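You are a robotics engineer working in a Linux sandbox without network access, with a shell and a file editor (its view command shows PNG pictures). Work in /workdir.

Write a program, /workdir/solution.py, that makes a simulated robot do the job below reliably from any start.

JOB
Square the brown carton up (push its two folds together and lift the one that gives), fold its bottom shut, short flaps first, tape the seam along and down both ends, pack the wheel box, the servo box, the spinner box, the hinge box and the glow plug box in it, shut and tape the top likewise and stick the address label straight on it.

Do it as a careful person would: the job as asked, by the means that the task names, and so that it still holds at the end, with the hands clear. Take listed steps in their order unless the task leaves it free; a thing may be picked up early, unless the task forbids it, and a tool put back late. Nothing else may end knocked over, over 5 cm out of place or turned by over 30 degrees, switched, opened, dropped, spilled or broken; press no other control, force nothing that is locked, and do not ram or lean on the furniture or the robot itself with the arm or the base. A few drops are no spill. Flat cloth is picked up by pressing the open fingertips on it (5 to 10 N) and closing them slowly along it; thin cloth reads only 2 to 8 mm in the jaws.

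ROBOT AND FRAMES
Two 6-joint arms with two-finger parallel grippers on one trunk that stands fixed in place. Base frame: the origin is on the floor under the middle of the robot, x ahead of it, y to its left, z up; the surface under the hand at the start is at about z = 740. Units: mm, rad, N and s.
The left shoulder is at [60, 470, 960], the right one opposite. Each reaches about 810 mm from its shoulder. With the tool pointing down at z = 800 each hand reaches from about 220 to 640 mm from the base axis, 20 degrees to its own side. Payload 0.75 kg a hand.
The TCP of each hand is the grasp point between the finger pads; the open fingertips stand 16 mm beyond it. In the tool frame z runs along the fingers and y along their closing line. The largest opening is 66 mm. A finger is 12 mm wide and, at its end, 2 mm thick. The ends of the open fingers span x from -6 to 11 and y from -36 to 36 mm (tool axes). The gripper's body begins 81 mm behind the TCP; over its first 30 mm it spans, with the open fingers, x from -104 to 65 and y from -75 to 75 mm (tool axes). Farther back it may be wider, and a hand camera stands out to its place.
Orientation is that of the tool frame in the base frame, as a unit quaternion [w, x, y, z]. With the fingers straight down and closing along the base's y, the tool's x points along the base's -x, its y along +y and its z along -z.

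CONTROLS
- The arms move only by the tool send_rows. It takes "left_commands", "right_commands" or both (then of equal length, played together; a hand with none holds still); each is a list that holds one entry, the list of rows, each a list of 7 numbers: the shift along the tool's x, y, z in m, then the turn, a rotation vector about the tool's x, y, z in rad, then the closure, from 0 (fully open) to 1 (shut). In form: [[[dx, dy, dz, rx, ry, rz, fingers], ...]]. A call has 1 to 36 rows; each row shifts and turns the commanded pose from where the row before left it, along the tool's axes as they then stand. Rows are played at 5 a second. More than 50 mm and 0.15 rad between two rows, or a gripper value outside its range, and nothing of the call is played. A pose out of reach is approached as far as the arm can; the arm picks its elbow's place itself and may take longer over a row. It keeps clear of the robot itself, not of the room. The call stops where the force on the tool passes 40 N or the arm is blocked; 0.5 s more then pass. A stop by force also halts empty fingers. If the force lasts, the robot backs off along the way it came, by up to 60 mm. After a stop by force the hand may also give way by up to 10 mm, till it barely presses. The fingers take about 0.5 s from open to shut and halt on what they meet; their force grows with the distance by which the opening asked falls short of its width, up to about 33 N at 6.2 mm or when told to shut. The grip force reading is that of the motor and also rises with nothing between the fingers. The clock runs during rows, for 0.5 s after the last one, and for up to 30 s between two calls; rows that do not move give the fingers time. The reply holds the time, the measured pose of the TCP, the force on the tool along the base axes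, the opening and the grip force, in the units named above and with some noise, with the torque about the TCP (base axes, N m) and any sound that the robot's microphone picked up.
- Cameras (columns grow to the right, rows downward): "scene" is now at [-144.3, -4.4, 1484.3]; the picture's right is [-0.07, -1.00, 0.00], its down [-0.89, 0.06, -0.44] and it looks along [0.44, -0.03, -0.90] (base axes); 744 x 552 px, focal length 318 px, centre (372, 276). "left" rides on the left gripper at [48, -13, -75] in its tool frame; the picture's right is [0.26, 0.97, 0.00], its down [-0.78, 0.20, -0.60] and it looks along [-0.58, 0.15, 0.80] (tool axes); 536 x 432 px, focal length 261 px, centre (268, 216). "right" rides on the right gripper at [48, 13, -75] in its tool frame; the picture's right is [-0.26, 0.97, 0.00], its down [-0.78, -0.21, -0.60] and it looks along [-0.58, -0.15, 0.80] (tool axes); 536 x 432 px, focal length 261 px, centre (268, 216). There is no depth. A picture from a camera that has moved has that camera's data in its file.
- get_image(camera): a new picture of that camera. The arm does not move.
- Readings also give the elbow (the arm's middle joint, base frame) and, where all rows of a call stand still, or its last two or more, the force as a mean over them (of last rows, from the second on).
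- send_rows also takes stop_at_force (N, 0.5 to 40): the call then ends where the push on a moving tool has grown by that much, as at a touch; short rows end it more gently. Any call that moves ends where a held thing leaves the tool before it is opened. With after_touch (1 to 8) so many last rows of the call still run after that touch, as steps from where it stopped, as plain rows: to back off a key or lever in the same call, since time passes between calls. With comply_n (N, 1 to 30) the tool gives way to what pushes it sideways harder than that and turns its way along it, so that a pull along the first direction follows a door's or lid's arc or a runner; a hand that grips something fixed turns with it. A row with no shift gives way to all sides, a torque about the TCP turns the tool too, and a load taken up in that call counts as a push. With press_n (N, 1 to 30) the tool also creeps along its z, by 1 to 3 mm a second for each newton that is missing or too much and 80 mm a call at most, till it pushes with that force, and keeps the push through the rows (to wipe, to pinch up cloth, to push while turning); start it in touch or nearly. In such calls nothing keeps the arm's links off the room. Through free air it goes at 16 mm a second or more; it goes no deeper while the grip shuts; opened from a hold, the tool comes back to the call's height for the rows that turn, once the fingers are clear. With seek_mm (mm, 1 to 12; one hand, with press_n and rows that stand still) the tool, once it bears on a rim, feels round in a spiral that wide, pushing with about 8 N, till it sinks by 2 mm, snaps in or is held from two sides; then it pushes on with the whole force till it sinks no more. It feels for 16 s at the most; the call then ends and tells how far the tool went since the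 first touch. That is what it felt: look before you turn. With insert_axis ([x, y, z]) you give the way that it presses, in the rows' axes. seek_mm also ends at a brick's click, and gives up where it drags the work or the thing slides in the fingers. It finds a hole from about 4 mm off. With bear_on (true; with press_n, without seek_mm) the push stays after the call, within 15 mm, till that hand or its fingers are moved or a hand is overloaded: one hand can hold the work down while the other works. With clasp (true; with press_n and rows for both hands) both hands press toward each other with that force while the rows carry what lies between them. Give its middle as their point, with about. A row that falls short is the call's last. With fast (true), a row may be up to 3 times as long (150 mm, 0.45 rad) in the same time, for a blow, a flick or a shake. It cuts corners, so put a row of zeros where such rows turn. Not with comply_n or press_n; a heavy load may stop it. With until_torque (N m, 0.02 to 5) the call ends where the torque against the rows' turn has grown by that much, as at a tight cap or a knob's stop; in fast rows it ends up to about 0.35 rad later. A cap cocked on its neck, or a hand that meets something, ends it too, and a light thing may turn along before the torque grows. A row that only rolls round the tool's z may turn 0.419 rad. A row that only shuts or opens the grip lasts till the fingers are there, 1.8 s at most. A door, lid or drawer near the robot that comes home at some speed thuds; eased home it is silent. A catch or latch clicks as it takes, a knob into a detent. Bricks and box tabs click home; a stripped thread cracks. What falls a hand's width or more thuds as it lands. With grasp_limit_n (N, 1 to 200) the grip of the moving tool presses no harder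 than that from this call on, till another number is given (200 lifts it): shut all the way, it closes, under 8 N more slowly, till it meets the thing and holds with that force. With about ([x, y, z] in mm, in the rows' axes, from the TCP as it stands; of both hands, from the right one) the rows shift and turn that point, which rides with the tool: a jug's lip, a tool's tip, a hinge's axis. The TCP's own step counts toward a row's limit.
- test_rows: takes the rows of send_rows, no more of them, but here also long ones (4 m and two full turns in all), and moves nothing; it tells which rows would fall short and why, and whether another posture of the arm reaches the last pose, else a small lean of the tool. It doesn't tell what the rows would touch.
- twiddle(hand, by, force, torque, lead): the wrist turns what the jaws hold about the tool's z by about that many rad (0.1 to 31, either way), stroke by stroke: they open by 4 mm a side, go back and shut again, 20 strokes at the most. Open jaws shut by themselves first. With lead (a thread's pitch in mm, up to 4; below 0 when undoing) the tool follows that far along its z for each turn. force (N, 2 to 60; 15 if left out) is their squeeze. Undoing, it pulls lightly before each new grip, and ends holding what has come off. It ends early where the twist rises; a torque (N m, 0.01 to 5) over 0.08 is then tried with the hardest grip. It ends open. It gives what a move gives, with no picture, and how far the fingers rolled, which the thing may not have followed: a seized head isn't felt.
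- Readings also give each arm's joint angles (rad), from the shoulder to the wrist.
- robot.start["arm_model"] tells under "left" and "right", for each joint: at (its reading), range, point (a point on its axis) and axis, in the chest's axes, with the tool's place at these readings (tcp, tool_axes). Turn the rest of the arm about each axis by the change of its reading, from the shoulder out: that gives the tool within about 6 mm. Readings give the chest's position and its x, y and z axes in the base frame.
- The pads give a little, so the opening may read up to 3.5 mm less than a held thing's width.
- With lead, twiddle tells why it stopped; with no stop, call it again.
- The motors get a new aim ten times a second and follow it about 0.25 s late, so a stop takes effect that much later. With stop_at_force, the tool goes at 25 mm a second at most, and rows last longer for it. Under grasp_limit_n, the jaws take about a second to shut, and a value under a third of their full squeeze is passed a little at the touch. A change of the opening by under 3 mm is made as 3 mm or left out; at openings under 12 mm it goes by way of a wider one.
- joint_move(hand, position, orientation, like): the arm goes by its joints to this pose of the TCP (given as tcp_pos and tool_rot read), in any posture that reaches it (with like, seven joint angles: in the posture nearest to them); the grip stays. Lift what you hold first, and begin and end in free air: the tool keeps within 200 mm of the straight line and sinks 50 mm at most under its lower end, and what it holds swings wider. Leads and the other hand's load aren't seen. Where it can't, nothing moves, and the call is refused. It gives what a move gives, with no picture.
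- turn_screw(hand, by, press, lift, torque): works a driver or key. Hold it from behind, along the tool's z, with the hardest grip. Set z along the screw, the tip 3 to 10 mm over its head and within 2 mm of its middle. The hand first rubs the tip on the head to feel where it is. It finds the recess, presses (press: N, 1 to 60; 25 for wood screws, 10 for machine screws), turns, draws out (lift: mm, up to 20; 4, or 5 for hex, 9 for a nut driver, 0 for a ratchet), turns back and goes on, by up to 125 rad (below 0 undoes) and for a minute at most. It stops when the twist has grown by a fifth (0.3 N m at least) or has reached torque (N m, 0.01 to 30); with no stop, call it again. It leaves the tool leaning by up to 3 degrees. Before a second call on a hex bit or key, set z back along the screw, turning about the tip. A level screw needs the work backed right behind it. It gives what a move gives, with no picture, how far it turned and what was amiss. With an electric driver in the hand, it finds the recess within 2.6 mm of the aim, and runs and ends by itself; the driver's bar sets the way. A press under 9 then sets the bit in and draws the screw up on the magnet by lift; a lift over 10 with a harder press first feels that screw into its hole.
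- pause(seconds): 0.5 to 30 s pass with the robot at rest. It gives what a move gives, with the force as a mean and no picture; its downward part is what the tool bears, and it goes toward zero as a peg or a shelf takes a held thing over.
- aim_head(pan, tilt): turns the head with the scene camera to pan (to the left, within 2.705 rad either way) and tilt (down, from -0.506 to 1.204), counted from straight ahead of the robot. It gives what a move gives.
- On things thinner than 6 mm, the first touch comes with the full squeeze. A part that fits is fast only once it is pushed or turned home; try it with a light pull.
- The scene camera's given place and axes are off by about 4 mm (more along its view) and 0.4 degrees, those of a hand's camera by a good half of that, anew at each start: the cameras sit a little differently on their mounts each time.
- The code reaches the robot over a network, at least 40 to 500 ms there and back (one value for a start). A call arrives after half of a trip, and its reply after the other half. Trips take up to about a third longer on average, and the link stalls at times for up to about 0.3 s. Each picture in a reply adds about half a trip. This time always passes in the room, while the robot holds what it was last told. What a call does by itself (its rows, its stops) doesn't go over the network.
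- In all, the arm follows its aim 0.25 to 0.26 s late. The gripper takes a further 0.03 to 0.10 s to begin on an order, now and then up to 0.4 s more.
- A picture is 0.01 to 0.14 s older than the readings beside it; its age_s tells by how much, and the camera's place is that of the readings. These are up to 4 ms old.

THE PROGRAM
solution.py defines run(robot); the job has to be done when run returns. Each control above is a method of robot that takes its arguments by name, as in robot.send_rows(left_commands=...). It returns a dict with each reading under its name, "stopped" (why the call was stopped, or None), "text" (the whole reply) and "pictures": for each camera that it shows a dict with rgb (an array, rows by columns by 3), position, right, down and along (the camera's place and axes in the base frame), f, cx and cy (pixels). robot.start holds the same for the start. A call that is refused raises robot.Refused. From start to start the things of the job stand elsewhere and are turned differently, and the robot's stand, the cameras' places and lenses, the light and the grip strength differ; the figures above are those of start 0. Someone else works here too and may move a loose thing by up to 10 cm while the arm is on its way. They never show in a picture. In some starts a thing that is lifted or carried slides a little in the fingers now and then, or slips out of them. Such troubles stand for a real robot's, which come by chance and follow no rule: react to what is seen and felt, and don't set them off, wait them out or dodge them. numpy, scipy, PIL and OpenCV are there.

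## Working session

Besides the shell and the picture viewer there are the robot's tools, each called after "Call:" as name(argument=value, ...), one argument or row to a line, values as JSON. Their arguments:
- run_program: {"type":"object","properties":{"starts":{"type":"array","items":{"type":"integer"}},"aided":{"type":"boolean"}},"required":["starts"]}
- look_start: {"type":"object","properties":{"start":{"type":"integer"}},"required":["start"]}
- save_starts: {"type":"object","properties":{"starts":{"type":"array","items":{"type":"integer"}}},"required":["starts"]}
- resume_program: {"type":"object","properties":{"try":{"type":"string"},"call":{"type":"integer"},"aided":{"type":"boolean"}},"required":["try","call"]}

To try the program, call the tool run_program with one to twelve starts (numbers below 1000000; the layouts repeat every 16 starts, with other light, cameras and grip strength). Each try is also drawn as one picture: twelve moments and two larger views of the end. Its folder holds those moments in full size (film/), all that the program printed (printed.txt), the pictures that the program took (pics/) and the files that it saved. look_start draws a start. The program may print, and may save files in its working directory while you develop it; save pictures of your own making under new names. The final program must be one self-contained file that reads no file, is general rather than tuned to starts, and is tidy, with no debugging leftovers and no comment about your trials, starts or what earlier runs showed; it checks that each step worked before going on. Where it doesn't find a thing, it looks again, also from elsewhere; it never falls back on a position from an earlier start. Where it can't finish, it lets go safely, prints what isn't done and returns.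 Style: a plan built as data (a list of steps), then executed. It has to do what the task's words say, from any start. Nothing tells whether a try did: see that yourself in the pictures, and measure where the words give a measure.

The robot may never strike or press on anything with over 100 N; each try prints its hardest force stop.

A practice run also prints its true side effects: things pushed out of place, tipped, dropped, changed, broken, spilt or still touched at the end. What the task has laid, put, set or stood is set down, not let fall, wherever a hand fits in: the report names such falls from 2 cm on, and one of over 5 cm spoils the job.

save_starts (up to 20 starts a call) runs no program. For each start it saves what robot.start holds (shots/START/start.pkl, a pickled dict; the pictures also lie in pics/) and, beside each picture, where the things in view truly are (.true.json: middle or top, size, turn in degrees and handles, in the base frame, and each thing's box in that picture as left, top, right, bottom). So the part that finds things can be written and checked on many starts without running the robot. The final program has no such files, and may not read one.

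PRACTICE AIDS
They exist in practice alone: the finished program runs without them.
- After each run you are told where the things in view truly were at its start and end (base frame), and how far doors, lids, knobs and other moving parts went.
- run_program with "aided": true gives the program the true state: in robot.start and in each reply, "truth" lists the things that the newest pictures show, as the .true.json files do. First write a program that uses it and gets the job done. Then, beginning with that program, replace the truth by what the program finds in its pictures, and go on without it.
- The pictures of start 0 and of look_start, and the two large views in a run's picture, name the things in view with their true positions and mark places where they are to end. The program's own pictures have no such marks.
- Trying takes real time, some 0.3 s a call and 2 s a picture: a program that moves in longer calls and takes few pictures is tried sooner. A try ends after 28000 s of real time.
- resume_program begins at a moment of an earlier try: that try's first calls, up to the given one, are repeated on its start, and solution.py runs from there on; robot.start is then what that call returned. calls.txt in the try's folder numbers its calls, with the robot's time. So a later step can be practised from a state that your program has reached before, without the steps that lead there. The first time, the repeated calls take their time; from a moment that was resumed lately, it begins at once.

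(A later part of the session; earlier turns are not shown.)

```bash
cd /workdir; cat src/50_carton.py
```

```text
# ---------------------------------------------------------------- squaring the carton up

TIP = vec(2.5, 0, 17)  # the middle of the shut fingertips in the tool frame
PUSH = 30  # the force reading in N at which the folds are pressed together hard enough
CREASE = 8.0  # how high the right fingertip has to push on its fold

# The angle at the left fold, how far the tips press in (inf: by the whole push), the share of the shift aside, speed.
OPENING = [(2, -8, 0, 40), (2, -8, 0, 40), (2, np.inf, 0, 25), (2, np.inf, 0, 25), (17, np.inf, 0, 40),
           (17, np.inf, 0, 40), (25, 9, 0, 80), (35, 5, 0, 80), (45, 3, 0, 80), (60, 2, 0.4, 80), (75, 2, 0.9, 80),
           (90, 2, 1, 80)]
# Card springs back, so it is then bent on past square by raising the left fold about the bottom right one.
OVERBENDING = [0, 10, 20, 30, 40, 46]
# The way back: the angle, how far up the hands go, how far out, and how far out if the carton is wedged between them.
RELEASING = [(40, 0, 0, 0), (30, 0, 0, 0), (20, 0, 0, 4), (10, 0, 0, 9), (2, -4, 3, 15), (0, 6, 20, 26),
             (0, 46, 50, 50)]


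def opening_keys(carton):
    start = deg(carton.corner)
    return OPENING if start < 8 else [(start, -8, 0, 40), (start, 6, 0, 30)] + [k for k in OPENING if k[0] > start + 5]


@motion(BOTH, 0, shared=choices(offset=(0, -18, 18, -34, 34)), facing=(1, -1), skew=(0, -15, 15))
def push_on_the_folds(cell, arm, offset, skew, facing, level=0, deepest=12, wedged=1):
    """The shut hands feel for the bench beside the folds, push the folds together, raise the right one and bend the
    carton on. The level corrects a hand's height; deepest is how far the tips press in."""
    carton = cell.carton
    frame = carton.base @ pose((0, (WIDTH * np.cos(carton.corner) - LENGTH) / 2, 0))
    shift = np.clip(apply(frame, LENGTH / 2 * Y)[1] - max(-85, cell.mat[1, 3] - 70), -50, 110)

    def tip(left, right):
        y, z, tilt = left if arm is cell.left else right
        along = rot_z(rad(skew)) @ vec(0, arm.sign * np.sin(rad(tilt)), -np.cos(rad(tilt)))
        return frame @ tool_at(vec(offset, y, z + level), tool_axes(along, x=facing * heading(rad(skew))),
                               TIP + 2 * arm.sign * facing * Y)

    def opened(angle, press, share):
        press = min(press, deepest)
        fold = vec(-share * shift - WIDTH * np.cos(rad(angle)), CARD + WIDTH * np.sin(rad(angle)))
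        push = press * unit(vec(LENGTH - share * shift, CARD) - fold) + (0, 2 * (angle < 20))
        return tip((LENGTH - share * shift - press, np.interp(angle, (17, 30, 45), (3.2, 6, 11)),
                    np.interp(angle, (60, 90), (31, 43))), (*(fold + push), np.interp(angle, (45, 90), (40, 55))))

    def bent(angle, up=0, least=0, most=0):
        out = least + wedged * (most - least)
        return tip((LENGTH * np.cos(rad(angle)) + 1.5 + out - shift, LENGTH * np.sin(rad(angle)) + 17.5 + up,
                    np.interp(angle, (0, 20), (45, 60))), (-1.5 - out - shift, WIDTH + 4.5 + 0.6 * up, 60))

    side, rise = -WIDTH * np.cos(carton.corner) - 12, WIDTH * np.sin(carton.corner)
    rise *= carton.corner > rad(8)
    heights = [(60, 60 + rise), (8, 8), (-8, -6), (12, 34 + rise), (9, 18 + rise)]
    run = [tip((LENGTH + 12, left, 31), (side, right, 40)) for left, right in heights]
    run += [opened(*key[:3]) for key in opening_keys(carton)]
    return run + [bent(angle) for angle in OVERBENDING] + [bent(*key) for key in RELEASING]


def square_up(cell):
    """The carton gives only if it is pushed firmly and at the height of its creases, to a millimetre or two."""
    def revise(arm, **changes):
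        option = {**ways[arm].option, **changes}
        ways[arm] = ways[arm]._replace(option=option, run=push_on_the_folds.make(cell, arm, **option))

    def excess():
        return gap(left.at, right.at)[0] - gap(left.goal, right.goal)[0]

    def raise_right(by):
        revise(right, level=ways[right].option['level'] + by)

    def play(first, last, dwell=0):
        cell.move(legs(ways, first, last), speeds[first:last], dwell=dwell)
        return last

    def height(arm):
        return apply(arm.at, TIP + 2 * arm.sign * ways[arm].option['facing'] * Y)[2] - BENCH

    if cell.attempt:
        make_room(cell)
    (left, right), ways = cell.arms, cell.approach(push_on_the_folds)
    speeds = [80, 80, 25, 60, 60] + [key[3] for key in opening_keys(cell.carton)] + [50, 50, 50, 70, 70, 70]
    done = play(1, 3, dwell=2)
    floor = {arm: height(arm) for arm in cell.arms}
    for arm in cell.arms:
        revise(arm, level=np.clip(floor[arm] - 2.2, -10, 8))
    done = play(done, 5, dwell=1)
    raise_right(right.goal[2, 3] - right.at[2, 3])
    if cell.carton.corner < rad(8):
        for _ in range(4):
            done = play(done, 7, dwell=1) - 1
            low = floor[right] + CREASE - height(right)
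            if abs(low) < 0.6:
                break
            raise_right(0.8 * low)
        deepest, missing = 0, 12
        while missing > 3 and deepest < 24:
            deepest += missing / 3
            for arm in cell.arms:
                revise(arm, deepest=deepest)
            done = play(done, 8, dwell=1) - 1
            missing = PUSH + 1.5 * cell.attempt - max(norm(left.force), norm(right.force))
            raise_right(np.clip(0.8 * (floor[right] + CREASE - height(right)), -0.5, 2))
        done = play(done, 14)
        if excess() > 26:
            cell.move({arm: way.run[12:4:-1] + [shifted(way.run[k], (-25 if arm is right else 12) * Y) for k in (5, 0)]
                       for arm, way in ways.items()}, speed=60)
            raise Trouble('the carton does not give')
    play(done, len(speeds))
    cell.wait(16)
    for arm in cell.arms:
        revise(arm, wedged=ramp(excess(), 7, 16))
    middle = np.mean([apply(way.run[-2], TIP) for way in ways.values()], 0)
    middle -= ways[left].option['offset'] * cell.carton.base[:3, 0]
    cell.carton = Carton('lying', (*middle[:2], cell.carton.plan[2]), rad(86))
    cell.move(legs(ways, len(speeds)), speed=85)


def is_squared(cell):
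    return cell.see_carton(*(cell.carton.but(corner=corner) for corner in (1.9, 1.1, 0.7, 0.35, FLAT))).corner > rad(72)


@motion('right', 0, facing=(1, -1), tilt=(0, -12), turn=(0, 90))
def nudge_of_the_flat_carton(cell, _, offset, travel, facing, tilt, turn):
    axes = tool_axes(np.tan(rad(tilt)) * Y - Z, x=facing * heading(rad(turn)))
    edge = -(LENGTH + WIDTH) / 2 - 2 - 7 * bool(turn)
    return [cell.carton.base @ tool_at(vec(offset, edge + y, z), axes, TIP)
            for y, z in ((-12, 70), (-12, 4), (travel, 4), (travel - 10, 70))]


def nudged(carton, offset, travel):
    """The flat carton after a push on its right edge, some way from the middle."""
    share = travel / (offset ** 2 + 120 ** 2)
    return carton.but(plan=plan_of(carton.base @ pose(120 ** 2 * share * Y, rot_z(offset * share))))


def needed_nudge(cell):
    """The push that gives both hands room at the flat carton's folds, or None if they have it."""
    def cost(nudge):
        supposed = cell.supposing(boxes={}, carton=nudged(cell.carton, **nudge))
        askew = max(0, -supposed.carton.plan[2] - 0.05)
        return supposed.weigh(push_on_the_folds)[0] + nudge['travel'] / 15 + 40 * askew

    if cell.carton.corner > FLAT or cost({'offset': 0, 'travel': 0}) < 22:
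        return None
    return min((nudge for _, nudge in choices(offset=(-90, -45, 0), travel=(40, 70, 100))), key=cost)


def nudge_carton(cell, nudge):
    ways = cell.approach(nudge_of_the_flat_carton, **nudge)
    cell.move(legs(ways, 1, 2), speed=80)
    cell.settle(cell.right)
    cell.move(legs(ways, 2), speed=[50, 120])
    cell.carton = nudged(cell.carton, **nudge)
    cell.park()
    cell.see_carton()


# ---------------------------------------------------------------- moving the carton

@motion('right', 44, tilt=(15, 25, 35), lag=(10, 17), swerve=(20, 10, 30), facing=(1, -1))
def lift_by_the_flap(cell, _, tilt, lag, swerve, facing):
    """The hand pinches the upper flap at the lying carton's mouth and tips it up about its far lower edge.
    It drags that edge to its place once the mouth is above the robot's stand, and before the carton passes over it."""
    carton, place = cell.carton, cell.taping_place
    side = WIDTH / 2 * heading(carton.corner)
    edge, pinch = side + vec(0, CARD, -126), -side + vec(10, -CARD / 2, 110)
    first, last = apply(carton.frame, edge), apply(carton.but(stance='bottom up', plan=place).frame, edge)
    last -= 7 * heading(place[2] - PI / 2)  # the flap bends, and lets the carton run ahead

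    def raised(angle, lift):
        share = ramp(angle, 28, 60)
        yaw = rot_z(carton.plan[2] + share * (place[2] - PI / 2 - carton.plan[2]))
        held = tool_at(first + share * (last - first) + lift * Z, yaw @ rot_y(rad(angle)) @ LYING, edge)
        hand = yaw @ rot_y(rad(np.clip(angle, tilt, 90 - lag)))
        return pose(apply(held, pinch), hand @ tool_axes(heading(rad(swerve)), y=facing * Z))

    grasp, end = raised(0, 0), raised(90, 0)
    return ([shifted(grasp, -50 * grasp[:3, 2]), grasp]
            + [raised(angle, 9 - 6 * ramp(angle, 60, 90)) for angle in range(10, 91, 10)]
            + [end, shifted(end, 30 * Z), shifted(end, 30 * Z - 35 * end[:3, 2])])


def stand_up(cell):
    if cell.carton.stance != 'lying':
        return shift_carton(cell, cell.taping_place)
    arm, ways = cell.right, cell.approach(lift_by_the_flap)
    cell.move(legs(ways, 1, 2), speed=80)
    cell.pinch('flap', {arm: 12}, 11)
    cell.move(legs(ways, 2, -2), speed=[130] * 9 + [50])
    cell.carton = cell.carton.but(stance='bottom up', plan=cell.taping_place, flaps=(0, 0, 0, 0))
    cell.grip({arm: lift_by_the_flap.width})
    cell.move(legs(ways, -2))


def stands_at(cell, place):
    return norm(cell.carton.plan[:2] - place[:2]) < 22 and abs(wrap(cell.carton.plan[2] - place[2])) < rad(9)


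def is_stood_up(cell):
    fallen = cell.carton.but(stance='lying', plan=cell.carton.plan - (0, 0, PI / 2))
    cell.see_carton(*[fallen] * (cell.carton.stance != 'lying'))
    return cell.carton.stance != 'lying' and stands_at(cell, cell.taping_place)


@motion(BOTH, 40, shared=choices(tilt=(0, 12, 22)), facing=(1, -1), lean=(0, 15, -15, 30, -30))
def carry_by_the_flaps(cell, arm, place, tilt, facing, lean):
    """Both hands pinch the upright short flaps and slide the carton to a place."""
    def pinch(frame, up=0):
        along = -Z - np.tan(rad(lean)) * Y + np.tan(rad(tilt)) * arm.sign * X
        axes = rot_z(cell.carton.corner - PI / 2) @ tool_axes(along, y=facing * X)
        return frame @ pose((-arm.sign * (LENGTH + CARD) / 2, 0, 108 + up), axes)

    first, last = cell.carton.frame, cell.carton.but(plan=place).frame
    return ([pinch(first, 55), pinch(first)] + [pinch(blend(first, last, k / 4), 4) for k in range(5)]
            + [pinch(last), pinch(last, 55)])


def shift_carton(cell, place):
    ways = cell.approach(carry_by_the_flaps, place=place)
    cell.move(legs(ways, 1, 2), speed=100)
    cell.pinch('flaps', dict.fromkeys(cell.arms, 10), 9)
    cell.move(legs(ways, 2, -1), speed=80)
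    cell.carton = cell.carton.but(plan=place)
    cell.grip(dict.fromkeys(cell.arms, 30))
    cell.move(legs(ways, -1))


def bring_to_taping(cell):
    shift_carton(cell, cell.taping_place)


def is_at_taping(cell):
    cell.see_carton()
    return stands_at(cell, cell.taping_place)


# The share of the way, the roll, the height of the grip, the hands' tilt, how far they press, the speed.
TURNING = [(0, 0, 152, 33, -45, 0), (0, 0, 108, 33, -8, 100), (0, 0, 108, 33, 10, 30), (0, 0, 108, 33, 10, 30),
           (0.1, 0, 170, 25, 10, 100), (0.2, 20, 200, 20, 10, 100), (0.3, 50, 205, 12, 10, 120),
           (0.4, 90, 205, 0, 10, 120), (0.5, 130, 205, -12, 10, 120), (0.7, 160, 200, -22, 10, 120),
           (0.9, 180, 160, -28, 10, 120), (1, 180, 108, -33, 10, 100), (1, 180, 80, -33, 10, 40),
           (1, 180, 80, -33, -12, 30)]
DIAGONAL = np.arctan2(WIDTH / 2 + CARD, LENGTH / 2 + CARD)


@motion(BOTH, FULL_OPENING, shared=choices(direction=(1, -1)), steeper=(0, 6, 12))
def roll_over(cell, arm, direction, steeper):
    """Open fingers take two opposite corners between them, and roll the carton over about that diagonal."""
    first, last = cell.carton.plan - (0, 0, DIAGONAL), cell.packing_place + (0, 0, DIAGONAL)
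    out, run = -arm.sign * X, []
    for share, roll, height, tilt, press, _ in TURNING:
        frame = on_bench(*(first + share * (last - first))) @ pose(height * Z, rot_x(direction * rad(roll)))
        axes = tool_axes(-Z * np.tan(rad(tilt + steeper * (share == 0))) - out, x=Z)
        run.append(frame @ tool_at((107.4 - press) * out - arm.sign * 12.4 * Y, axes,
                                   TIP + np.interp(tilt, (-10, 10), (-8.5, 8.5)) * X))
    return run + [shifted(run[-1], -70 * run[-1][:3, 2])]


def turn_over(cell):
    if cell.carton.stance == 'upright':
        return shift_carton(cell, cell.packing_place)
    cell.move(legs(cell.approach(roll_over), 1), speed=[key[5] for key in TURNING[1:]] + [80])
    cell.carton = Carton('upright', cell.packing_place, PI - cell.carton.corner)


def is_upright(cell):
    unturned = Carton('bottom up', cell.taping_place, flaps=[PI / 2] * 4)
    return cell.see_carton(unturned).stance == 'upright' and stands_at(cell, cell.packing_place)


# ---------------------------------------------------------------- the flaps

SHORT, LONG = [1, 3], [0, 2]

# The flap's angle, the fingertip's distance from its crease and from its middle, the hand's outward tilt and width.
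SHORT_FOLD = [(0, 60, 8, 15, 30), (20, 60, 8, 15, 30), (40, 60, 8, 16, 30), (60, 60, 10, 20, 30), (75, 58, 14, 22, 30),
              (90, 56, 18, 22, 22), (110, 55, 25, 17, 14), (130, 55, 25, 13, 14), (145, 55, 25, 8, 14),
              (160, 55, 25, 3, 14), (172, 55, 25, 0, 14)]


def on_flap(out, angle, radius, off=0):
    """A point off a flap's outer face in the carton's frame, given the side it is on and its fold in degrees."""
    hinge = out * (LENGTH / 2, WIDTH / 2, 0) + (SHORT_HINGE if out[0] else LONG_HINGE) * Z
    c, s = np.cos(rad(angle)), np.sin(rad(angle))
    return hinge + radius * (c * Z - s * out) + (CARD + off) * (c * out + s * Z)


def leading_edge(tilt, angle, facing):
    """The edge of the fingertips that meets a flap which is folded by an angle, with the hand tilted outward."""
    return TIP + 8.5 * facing * np.interp(tilt + angle, (80, 100), (1, -1)) * X


def with_flaps(carton, which, angle):
    flaps = carton.flaps.copy()
    flaps[which] = rad(angle)
    return carton.but(flaps=flaps)


@motion(BOTH, 30, side=(1, -1), lean=(22, 29))
def short_fold(cell, arm, deepest, side, lean):
    """The fingers go astride a short flap and push it with the outer one's pad, for on their slippery ends the open
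    carton would shear away. They take it so far down that it springs back no higher than level."""
    out, start = -arm.sign * X, max(0, deg(cell.carton.flaps[SHORT].min()))

    def pad(angle, radius, aside, tilt, width, off=0):
        axes = tool_axes(np.tan(rad(lean)) * side * Y - Z - np.tan(rad(tilt)) * out, x=-side * Y)
        point = on_flap(out, np.clip(angle, start, deepest), radius, off) + aside * side * Y
        return cell.carton.frame @ tool_at(point, axes, TIP + (8.5, width / 2 * np.sign(axes[:, 1] @ out), 0))

    folding = [pad(*key) for key in SHORT_FOLD]
    astride = pad(*SHORT_FOLD[0], off=11)
    return [shifted(astride, 45 * Z), astride] + folding + folding[-2:4:-1] + [shifted(folding[5], 70 * Z)]


def fold_short_flaps(cell, deepest, hold):
    ways, count = cell.approach(short_fold, deepest=deepest), 2 + len(SHORT_FOLD)
    widths = [short_fold.width] + [key[4] for key in SHORT_FOLD]
    cell.move(legs(ways, 1, count), speed=[90] + [55] * 9 + [40] * 2, widths=dict.fromkeys(ways, widths))
    cell.wait(hold)
    cell.carton = with_flaps(cell.carton, SHORT, 92)
    cell.move(legs(ways, count), speed=90)


def are_folded(cell, pair, least):
    """Whether a pair of flaps is folded by some degrees. If not, the hands may have hidden one from the first look."""
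    likely = [cell.carton] + [with_flaps(cell.carton, which, 5) for which in (pair[:1], pair[1:], pair)]
    if cell.see_carton(*likely).flaps[pair].min() < rad(least):
        cell.park()
        cell.see_carton(*likely)
    return cell.carton.flaps[pair].min() >= rad(least)


def short_flaps_are_in(cell, *_):
    return are_folded(cell, SHORT, 55)


@motion(BOTH, 0, facing=(1, -1), tilt=(3, 10, 18), lean=(0, -10, -20))
def long_fold(cell, arm, facing, tilt, lean):
    """The left arm is the softer one in this direction and has to lead, or the carton would slip from between."""
    def tip(angle, radius, off):
        lead = 15 * np.cos(rad(angle)) * ramp(angle, start, start + 14) * (arm is cell.left and not off)
        return tool_at(on_flap(out, angle, radius, off) - lead * out, axes, leading_edge(tilt, angle, facing))

    out = arm.sign * Y
    start = min(deg(cell.carton.flaps[0 if arm is cell.right else 2]), 30)
    keys = [(start, 100, 30), (start, 62, 20)]
    keys += [(start + share * (60 - start), 60 - 8 * share, 0) for share in (0, 0.25, 0.5, 0.75, 1)]
    keys += [(80, 48, 0), (106, 50, 0), (45, 55, 15), (20, 100, 25)]
    tilt, lean = (40 - tilt, lean) if arm is cell.right else (22 - tilt / 2, 45 + lean)
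    axes = tool_axes(-Z - np.tan(rad(tilt)) * out - np.tan(rad(lean)) * X, x=-facing * out)
    return [cell.carton.frame @ tip(*key) for key in keys]


def fold_long_flaps(cell):
    ways = cell.approach(long_fold)
    cell.move(legs(ways, 1, 2), speed=100)
    cell.settle(*cell.arms)
    cell.move(legs(ways, 2, -2), speed=[60] + [50] * 4 + [40] * 2)
    cell.wait(15)
    cell.carton = with_flaps(cell.carton, LONG, 52)
    cell.move(legs(ways, -2), speed=[80, 120])


def long_flaps_are_in(cell):
    return are_folded(cell, LONG, 40)


@motion(BOTH, 0, lean=(28, 22, 34, 40))
def push_outward(cell, arm, lean):
    out = -arm.sign * Y
    keys = [(0, 115, 22), (0, 58, 22), (0, 58, 4), (20, 58, 3), (40, 58, 2), (60, 58, 0), (80, 58, 0), (95, 58, 0),
            (95, 58, 0), (95, 58, 0), (70, 58, 0), (45, 62, 10), (15, 125, 10)]
    return [cell.carton.frame @ tool_at(
        on_flap(out, -angle, radius, -CARD - off),
        tool_axes(arm.sign * np.tan(rad(lean)) * X - Z - np.interp(angle, (60, 120), (0.16, 0)) * out, x=arm.sign * X),
        TIP) for angle, radius, off in keys]


def spread_long_flaps(cell):
    """Bends the long flaps outward, to make room for a hand in the carton."""
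    cell.move(legs(cell.approach(push_outward), 1), speed=[80] * 6 + [40] * 3 + [100] * 3)
    cell.carton = with_flaps(cell.carton, LONG, -50)


def long_flaps_are_out(cell):
    return cell.see_carton(with_flaps(cell.carton, LONG, -10)).flaps[LONG].max() < rad(-36)
```

```bash
cd /workdir; cat src/60_tape.py src/70_boxes.py
```

```text
# ---------------------------------------------------------------- taping

GUN_BALLS = np.array([(-45, 0, 0, 20), (-15, 0, 0, 20), (15, 0, 0, 20), (50, 0, 0, 24), (131, 27, 0, 58),
                      (180, 0, 0, 36), (210, -18, 0, 32), (235, -30, 0, 28)], float)

# The roller's way in the carton's frame: along the seam, height, and the gun's forward lean in degrees.
# It lies inside the carton by as much as the soft arm needs to press the tape on.
TO_THE_FIRST_END = [(-160, 20, 0), (-140, 4, 0), (-134, 11, 0)]
ONTO_THE_TOP = [(-102, 66, 0), (-104, 76, 0), (-104, 76, 0), (-100, 51, 0), (-90, 51, 5), (-75, 51, 10), (-50, 51, 15)]
ALONG_THE_SEAM = [(0, 51, 20), (50, 51, 25), (90, 52, 30), (108, 54, 35), (130, 64, 45), (144, 76, 60), (141, 68, 70)]
TO_THE_SECOND_END = [(136, 45, 84), (128, 45, 84)]
CUTTING = [(112, 11, 55), (122, 11, 40), (135, 11, 32), (165, 11, 32), (190, 26, 20)]
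RETURNING = [(170, 135, 20), (-160, 135, 0)]
SKETCH = (TO_THE_FIRST_END[1:2] + ONTO_THE_TOP[::6] + ALONG_THE_SEAM[3:4] + TO_THE_SECOND_END[:1] + [(100, 18, 84)]
          + CUTTING[2:] + RETURNING)
PRIED = 0.7  # by how much the gun may force the fingers apart
DRIFTS = (8, 15, 0, 8)  # guesses at how far the leaning gun's weight bends the roller aside, unseen by the motors

# Where the tape has to show.
SEAM_SPOTS = grid(range(-95, 96, 19), [0], LONG_HINGE + CARD)
END_SPOTS = np.array([(LENGTH / 2 + CARD, 0, LONG_HINGE - depth) for depth in (9, 18, 27, 36)])


def gun_at(frame, along, height, lean):
    return frame @ tool_at(vec(along, 0, height), np.column_stack([-Z, -X, Y]) @ rot_z(rad(lean)), ROLLER)


def gun_ready(carton):
    """Where the gun hangs nose down beside the carton."""
    return gun_at(carton.base, -160, 215, 0)


def strip(carton, keys, drift=0):
    """The gun's poses along part of a strip. Low down it leans less, to keep the hand above the robot's stand."""
    return [gun_at(carton.frame @ pose(-drift * np.sin(rad(lean)) * Y), along, height,
                   min(lean, np.interp(carton.frame[2, 3] + height - BENCH, (40, 98, 130), (64, 76, 84))))
            for along, height, lean in keys]


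def raising(cell, roll, swivel):
    """The gun's poses as it is tipped up steeply on its nose, so that it does not twist in the fingers, and then
    lifted. A little roll and swivel at the outset lead the wrist past its limits."""
    end, yaw, nose = gun_ready(cell.carton), yaw_of(cell.gun[:3, 0]), apply(cell.gun, NOSE)
    poses = []
    for share in np.linspace(0, 1, 4):
        axes = rot_z(yaw + share * rad(swivel)) @ rot_y(share * PI / 4) @ rot_x(rad(roll) * (1 - share ** 2))
        poses.append(tool_at(nose - 54 * share * heading(yaw), axes, NOSE))
    yaw += rad(swivel)
    first, last, turn = apply(poses[-1], HELD_AT), apply(end, HELD_AT), (yaw_of(end[:3, 2]) - yaw) % (2 * PI)
    too_far = cell.right.outward(cell.gun) * max(0, norm((cell.gun[:3, 3] - cell.right.shoulder)[:2]) - 350)
    for share, dip, rise, drawn_in in ((0, 59, 0, 0.8), (0.1, 62, 0.5, 1), (0.3, 66, 0.9, 1), (0.45, 70, 1, 0.7),
                                       (0.6, 75, 1, 0.4), (0.8, 85, 1, 0.2), (1, 90, 1, 0)):
        axes = rot_z(yaw + share * turn) @ rot_y(rad(dip))
        first[2] = (nose + axes @ (HELD_AT - NOSE))[2]
        place = first + (last - first) * (share ** 1.5, share ** 1.5, rise) - drawn_in * too_far
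        poses.append(tool_at(place, axes, HELD_AT))
    return poses


def gun_grasp(tilt):
    return tool_at(HELD_AT - 16 * Z, tool_axes((np.sin(rad(tilt)), 0, -np.cos(rad(tilt))), y=-Y), 17 * Z)


@motion('right', 50, ('gun handle', 'gun head', 'carton'), tilt=(37, 44, 30), roll=(0, 5, 9), swivel=(10, 30))
def work_with_the_gun(cell, _, tilt, roll, swivel):
    """From where the hand looks at the gun, where it grasps it, how it lifts it, and a sketch of the taping."""
    run = [gun @ gun_grasp(tilt) for gun in raising(cell, roll, swivel) + strip(cell.carton, SKETCH)]
    return [shifted(run[0], cell.gun[:3, :3] @ by) for by in ((-50, -15, 125), (-5, -roll, 60))] + run


def take_gun(cell):
    arm = cell.right

    def gun_stays():
        before = cell.gun
        cell.gun = find_gun(cell.look(arm), (before @ pose(ROLL_MIDDLE), (120, 120)))
        if cell.gun is None:
            cell.gun = before
            cell.see_gun()
        distance, angle = gap(before, cell.gun)
        return distance < 20 and angle < 0.15

    if arm.held:
        cell.put_back(arm)
    cell.see_gun()
    way = cell.approach(work_with_the_gun, gun_stays)[arm]
    cell.move({arm: way.run[1]})
    cell.settle(arm)
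    cell.move({arm: way.run[2]}, speed=90, dwell=1)
    cell.pinch('handle', {arm: 22}, 5)
    home = cell.supposing(gun=cell.gun_place).weigh(
        work_with_the_gun._replace(options=choices(tilt=[way.option['tilt']], roll=(0, 5, 9), swivel=(10, 30))))[1]
    arm.hold('tape gun', gun_grasp(way.option['tilt']), GUN_BALLS, (home[arm] if home else way).run[12:0:-1])
    cell.move({arm: way.run[3:13]}, speed=[100] * 3 + [150] * 7)
    cell.make_sure_of(arm)


def holds_gun(cell):
    """Whether the head sees the gun in the hand, sitting so that it can be worked; notes how it sits there."""
    arm = cell.right
    if not arm.held:
        return False
    view = cell.look()
    view.balls, view.doubtful = [part[:-len(GUN_BALLS)] for part in view.balls], np.zeros_like(view.doubtful)
    gun = find_held_gun(view, arm.at @ inverse(arm.grasp))
    if gun is None:
        return False
    grasp = inverse(gun) @ arm.at
    way_back = [p @ inverse(arm.grasp) @ grasp for p in arm.way_back]
    arm.grasp, arm.way_back = grasp, way_back if arm.ways(way_back) else arm.way_back
    return bool(arm.ways([gun @ grasp for gun in strip(cell.carton, SKETCH)]))


@motion('left', FULL_OPENING, tilt=(50, 42, 34), facing=(1, -1))
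def hold_on_both_flaps(cell, _, tilt, facing):
    axes = tool_axes(-Z - np.tan(rad(tilt)) * X, y=facing * Y)
    return [cell.carton.frame @ tool_at(vec(55, 0, z), axes, TIP - 8.5 * facing * X) for z in (112, 87, 26)]


@motion('left', 0, lean=(0.6, 0.9, 1.2))
def hold_beside_the_seam(cell, _, lean):
    axes = tool_axes((-lean, 1, -1), x=Y)
    return [cell.carton.frame @ tool_at(vec(30, -56, z), axes, TIP - 8.5 * X) for z in (100, 34)]


def tape_seam(cell):
    """The left hand holds the flaps shut while the gun runs up one end, along the seam and down the other end.
    The fingers let the gun twist at little more than the force that the tape needs. So on each end the roller presses
    in by small steps until the tape is heard to take, and keeps pressing further in as it rolls."""
    (left, right), sag = cell.arms, np.zeros(3)

    def roll(keys, speed=35):
        guns = strip(cell.carton, keys, DRIFTS[cell.attempt])
        cell.move({right: [shifted(gun, -sag) @ right.grasp for gun in guns]}, speed)

    def press_on(steps, height, lean):
        girth = right.width
        for along in steps:
            roll([(along, height, lean)])
            if 'rip' in cell.heard or right.width > girth + PRIED:
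                break
        return along

    if cell.attempt and not holds_gun(cell):
        take_gun(cell)
        if not holds_gun(cell):
            raise Trouble('the tape gun does not sit well in the hand')
    holding = cell.approach(hold_on_both_flaps)
    cell.settle(left)
    cell.move(legs(holding, 1), speed=50)
    cell.carton = with_flaps(cell.carton, LONG, 90)
    cell.move({right: gun_ready(cell.carton) @ right.grasp})
    roll(TO_THE_FIRST_END[:1], 120)
    cell.settle(right)
    roll(TO_THE_FIRST_END[1:], 70)
    roll([(press_on(range(-112, -79, 4), 11, 0) + 10, 52, 0)] + ONTO_THE_TOP)
    cell.move({left: shifted(left.goal, vec(0, 20, 60))})
    holding = cell.choose(hold_beside_the_seam)
    cell.swing(holding, {left: 0})
    cell.move(legs(holding, 1), speed=50)
    roll(ALONG_THE_SEAM, 45)
    seam = cell.carton.frame[:3, 0]
    sag = apply(right.at @ inverse(right.grasp), ROLLER) - apply(right.goal @ inverse(right.grasp), ROLLER)
    sag -= seam * (sag @ seam)
    roll(TO_THE_SECOND_END, 20)
    roll([(press_on(range(120, 87, -4), 45, 84) - 10, 11, 84)] + CUTTING, [35] * 4 + [60] * 2)
    cell.move(legs(holding, 0, 1))
    cell.park(left)
    sag = np.zeros(3)
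    roll(RETURNING, 150)
    cell.move({right: gun_ready(cell.carton) @ right.grasp})
    cell.make_sure_of(right)


def shows_tape(view, carton, spots):
    """Whether tape shows, by its redder colour, at those of some spots on the carton that are in view."""
    on, beside = (np.mean([view.at(apply(carton.frame, spots + y * Y), view.redness) for y in offsets], 0)
                  for offsets in ((-12, -7, 7, 12), (-54, -44, 44, 54)))
    seen = view.sees(apply(carton.frame, spots))
    return seen.any() and (on > 1.2 * beside)[seen].all()


def is_taped(cell):
    """Whether the head sees tape all along the seam and down the end that faces it."""
    return shows_tape(carton=cell.see_carton(), view=cell.look(), spots=np.vstack([SEAM_SPOTS, END_SPOTS]))


def hidden_end_is_taped(cell):
    arm, frame = cell.right, cell.carton.frame
    spots = END_SPOTS * (-1, 1, 1)
    target, eyes = apply(frame, spots[1]), apply(frame, [(-250, 70, 130), (-230, 100, 160), (-215, 130, 200)])
    if not cell.visit({arm: [cell.camera_at(arm, eye, target, yaw_of(target - eye) + roll)
                             for eye in eyes for roll in (0, 0.6, -0.6)]}, {arm: FULL_OPENING}):
        raise Trouble("no way is found to look at the carton's hidden end")
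    return shows_tape(cell.look(arm), cell.carton, spots)


def mend_tape(cell):
    """Tapes once more, if a first look has found the hidden end bare."""
    if cell.attempt:
        tape_seam(cell)
        return_gun(cell)


def return_gun(cell):
    if not cell.right.held and not gun_is_back(cell):
        take_gun(cell)
    if cell.right.held:
        holds_gun(cell)
        cell.put_back(cell.right)
    cell.park(cell.right)


def gun_is_back(cell):
    if cell.right.held:
        return False
    cell.see_gun()
    distance, angle = gap(cell.gun_place, cell.gun)
    return distance < 35 and angle < rad(20)
# ---------------------------------------------------------------- the boxes

# Where each box goes: along the seam, and on which side of it. The tall ones stay clear of the short flaps' sweep.
SLOTS = {'wheel box': (64, 1), 'servo box': (3, 1), 'spinner box': (8, -1), 'hinge box': (-62, 1),
         'glow plug box': (-62, -1)}


def across(lie, quarter):
    return lie[1 - quarter % 2]


def greatest_roll(lie, quarter):
    """How far the hand may lean along its closing line, with the higher finger still well down beside the box."""
    return min(rad(14), (lie[2] - 14) / (across(lie, quarter) + 10))


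def box_grasp(lie, quarter=0, pitch=17, skew=0, side=0):
    """The tool's pose in a box's frame: turned by some quarters, pitched about the closing line, askew, and rolled
    to one side."""
    roll = side * greatest_roll(lie, quarter)
    height = max(lie[2] - 20, 2.5 + 8.5 * np.sin(rad(pitch)) + (across(lie, quarter) / 2 + 10) * abs(roll))
    ahead = 10 if lie[0] > 80 else (lie[2] - height) / 2 * np.tan(rad(pitch - 17))
    axes = rot_z(rad(skew)) @ rot_x(roll) @ tool_axes((-np.sin(rad(pitch)), 0, -np.cos(rad(pitch))), x=X)
    return pose(axes=rot_z(quarter * PI / 2)) @ tool_at(vec(-ahead, 0, height), axes, TIP)


@motion('left', 60, quarter=(0, 2))
def grasp_of_a_box(cell, _, name, **grasp):
    """From where the hand looks at a box, where it grasps it, and the box lifted over its neighbours."""
    frame, lie = cell.boxes[name]
    if across(lie, grasp['quarter']) + 0.45 * abs(grasp.get('skew', 0)) > 59:
        return []
    at = frame @ box_grasp(lie, **grasp)
    return [shifted(at, -85 * at[:3, 2]), shifted(at, -40 * at[:3, 2]), at, shifted(at, 50 * Z)]


@motion('left', 60, quarter=(0, 2, 1, 3), pitch=(17, 30, 40, 48), skew=(0, 16, -16, 28, -28), side=(0, 1, -1))
def carrying_aside(cell, arm, name, spot, quarter, pitch, skew, side):
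    lie = cell.boxes[name][1]
    run = grasp_of_a_box.make(cell, arm, name, quarter=quarter, pitch=pitch, skew=skew, side=side)
    down = spot @ shifted(box_grasp(lie, quarter, pitch), abs(side) * 2 * Z)
    return run and run + [shifted(down, 50 * Z), down, shifted(down, -70 * down[:3, 2])]


def over_the_slot(carton, name):
    along, side = SLOTS[name]
    return carton.base @ pose((0.3 * along, 15, 222), tool_axes(-Z, x=-side * Y))


@motion('left', 50, ('carton', 'bench'))
def lowering_into_the_carton(cell, _, name, lie):
    """Near the carton's ends the box goes down aslant, so that the hand passes the short flaps."""
    along, side = SLOTS[name]
    base, lean = cell.carton.base, np.sign(along) * rad(15) * (abs(along) > 30)
    slot = base @ pose((along, side * (21 if lie[0] > 80 else 35), 7 if lean else 5), rot_z(-side * PI / 2))
    slot = turned(slot, -lean * base[:3, 1], apply(base, (along - np.sign(along) * lie[1] / 2, 0, 7)))
    down = slot @ box_grasp(lie)
    up = Z - np.tan(lean) * base[:3, 0]
    return [over_the_slot(cell.carton, name), shifted(down, 85 * up), shifted(down, 40 * up), down]


def at_box(cell, action, name):
    """A motion as it applies to one box."""
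    return action._replace(width=cell.boxes[name][1][1] + 16, touched=(name,))


def can_be_taken(cell, name, frame, options=grasp_of_a_box.options):
    """Whether a box that lies there can be taken beside the open carton, with reach to spare: as packing needs it,
    or by other grasps."""
    packing = Carton('upright', cell.packing_place, flaps=rad([-50, 0, -50, 0]))
    supposed = cell.supposing(boxes={**cell.boxes, name: (frame, cell.boxes[name][1])},
                              carton=cell.carton if cell.carton.stance == 'upright' else packing)
    cost, ways = supposed.weigh(at_box(cell, grasp_of_a_box, name)._replace(options=options), name=name)
    return cost < 13 and bool(cell.left.ways([shifted(p, 16 * cell.left.outward(p)) for p in ways[cell.left].run]))


def pick_box(cell, action, name):
    """Grasps a box in the best way of a motion that begins with its grasp. Returns that way."""
    arm = cell.left

    def box_stays():
        before, lie = cell.boxes[name]
        found = cell.box_in(cell.look(arm), name, (before, (130, 130)))
        if found and np.array_equal(found[1], lie):
            cell.boxes[name] = found
        else:
            cell.see_box(name)
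        frame, now = cell.boxes[name]
        turn = wrap(plan_of(frame)[2] - plan_of(before)[2], PI)
        cell.boxes[name] = on_bench(*frame[:2, 3], plan_of(before)[2] + turn), now
        return norm(frame[:2, 3] - before[:2, 3]) < 14 and abs(turn) < 0.2 and np.array_equal(now, lie)

    way = cell.approach(at_box(cell, action, name), box_stays, name=name)[arm]
    width = across(cell.boxes[name][1], way.option['quarter'])
    cell.move({arm: way.run[1]}, widths={arm: width + 20 + abs(way.option.get('skew', 0)) / 4})
    cell.settle(arm)
    frame, lie = cell.boxes[name]
    found = cell.box_in(cell.look(arm), name, (frame, (130, 130)))
    if found and gap(found[0], frame)[0] > 14:
        cell.move({arm: way.run[0]})
        raise Trouble(f'the {name} no longer lies under the fingers')
    cell.move({arm: way.run[2]}, speed=60, dwell=1)
    cell.pinch(name, {arm: width - 2}, 5)
    arm.hold(name, inverse(frame) @ way.run[2], [(0, 0, lie[2] / 2, norm(lie[:2]) / 2)],
             [shifted(way.run[3], 70 * Z - 20 * arm.outward(frame)), way.run[3], way.run[2], way.run[0]])
    return way


def set_down(cell):
    """Opens the left hand's fingers a little. Returns whether its box was still between them."""
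    arm = cell.left
    held = arm.width > arm.girth - 6
    cell.grip({arm: arm.girth + 9})
    arm.hold(None)
    return held


def room_needed(cell, carton):
    """Balls (centres, radii) that cover where the carton will stand, and where the left hand goes to square it up."""
    taping, packing = on_bench(*cell.taping_place), on_bench(*cell.packing_place)
    centres = np.vstack([apply(taping, [(0, 0, 20)]), apply(packing, grid((-55, 0, 55), (-20, 20), 20))])
    radii = vec(160, *[105] * 6)
    if carton.stance == 'lying':
        track = cell.supposing(boxes={}, carton=carton).choose(push_on_the_folds)[cell.left].track
        hand, sizes = cell.left.balls(track, 0)
        edge = apply(carton.base, grid(np.linspace(-110, 110, 9), [(LENGTH + WIDTH) / 2 - 15], 10))
        centres, radii = np.vstack([centres, edge, *hand]), np.r_[radii, [28] * 9, np.tile(sizes + 8, len(hand))]
    return centres, radii


def keeps_out(lie, frame, room):
    return (box_distance(*block(lie * (-0.5, -0.5, 0), lie * (0.5, 0.5, 1), frame), room[0]) > room[1]).all()


def may_stay(cell, name, room):
    frame, lie = cell.boxes[name]
    return keeps_out(lie, frame, room) and can_be_taken(cell, name, frame, carrying_aside.options)


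def free_spots(cell, name, room, count=5):
    """The nearest frames to which a box can be moved; if none is left from which it can be packed, then others."""
    (frame, lie), shoulder = cell.boxes[name], cell.left.shoulder
    places = apply(cell.mat, grid(np.arange(FRONT_EDGE + 45, 160, 22), np.arange(LEFT_EDGE - 45, 200, -22), 10))
    reach = norm((places - shoulder)[:, :2], axis=1)
    gaps = np.min([box_distance(*box, places) for box in cell.obstacles('bench', name).values()], axis=0)
    usable = (reach > 230) & (reach < 600) & (gaps > lie[1] / 2 + 30) & (gaps > lie[0] / 2 + 12)
    effort = (norm(places - frame[:3, 3], axis=1) + 3 * np.maximum(0, lie[0] / 2 + 40 - gaps)
              + 5 * np.maximum(0, reach - 530))
    turn = plan_of(frame)[2] - yaw_of(frame[:3, 3] - shoulder)
    free = [on_bench(*place[:2], turn + yaw_of(place - shoulder)) for place in places[usable][effort[usable].argsort()]]
    free, spots = [spot for spot in free if keeps_out(lie, shifted(spot, -12 * Y), room)], []
    for action in (grasp_of_a_box, carrying_aside):
        for spot in free:
            if (len(spots) < count and all(gap(spot, other)[0] > 40 for other in spots)
                    and can_be_taken(cell, name, shifted(spot, -12 * Y), action.options)):
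                spots.append(spot)
        if spots:
            break
    return spots


def move_aside(cell, name, room):
    arm = cell.left
    way = pick_box(cell, carrying_aside._replace(shared=choices(spot=free_spots(cell, name, room))), name)
    cell.move({arm: way.run[3]}, speed=100)
    cell.make_sure_of(arm)
    cell.swing({arm: way._replace(track=way.track[4 * DENSITY:])}, speed=150)
    cell.move({arm: way.run[5]}, speed=60, dwell=1)
    if arm.at[2, 3] > arm.goal[2, 3] + 15:
        raise Mishap(f'something lies where the {name} was to go')
    held = set_down(cell)
    cell.move({arm: way.run[6]})
    if not held:
        raise Trouble(f'the {name} has slipped out of the fingers')
    cell.boxes[name] = way.option['spot'], cell.boxes[name][1]


def make_room(cell):
    """Moves aside the boxes that are in the way of the carton or would be out of reach behind it, and the flat carton
    if a hand has no room beside it."""
    nudge = needed_nudge(cell)
    room = room_needed(cell, nudged(cell.carton, **nudge) if nudge else cell.carton)
    for name in sorted(cell.boxes, key=lambda name: cell.boxes[name][0][1, 3]):
        if not may_stay(cell, name, room):
            move_aside(cell, name, room)
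    if nudge:
        nudge_carton(cell, nudge)


def has_room(cell):
    cell.park()
    view = cell.look()
    for name in cell.boxes:
        cell.see_box(name, view)
    if needed_nudge(cell):
        return False
    centres, radii = room_needed(cell, cell.carton)
    return all(may_stay(cell, name, (centres, radii - 8)) for name in cell.boxes)


def pack(cell, name):
    arm = cell.left
    cell.park(cell.right)
    if not arm.held:
        if not can_be_taken(cell, name, cell.boxes[name][0]):
            move_aside(cell, name, room_needed(cell, cell.carton))
        pick_box(cell, grasp_of_a_box, name)
        cell.move({arm: arm.way_back[1::-1]})
        cell.make_sure_of(arm)
    cell.see_carton()
    way = cell.approach(lowering_into_the_carton, name=name, lie=cell.boxes[name][1])[arm]
    cell.make_sure_of(arm)
    cell.move({arm: way.run[1:]}, speed=[150, 120, 50], dwell=1)
    if set_down(cell):
        del cell.boxes[name]
    cell.move({arm: way.run[2::-1]})


def is_packed(cell, name):
    """Whether the fingers have set the box down in the carton, or the hand's camera sees it there.
    If not, it is found again on the bench."""
    arm = cell.left
    if name in cell.boxes and not arm.held:
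        looking = cell.visit({arm: [over_the_slot(cell.carton, name)]}, {arm: FULL_OPENING})
        if looking and lies_inside(cell.look(arm), name, cell.carton):
            del cell.boxes[name]
        else:
            cell.see_box(name)
    return name not in cell.boxes
```

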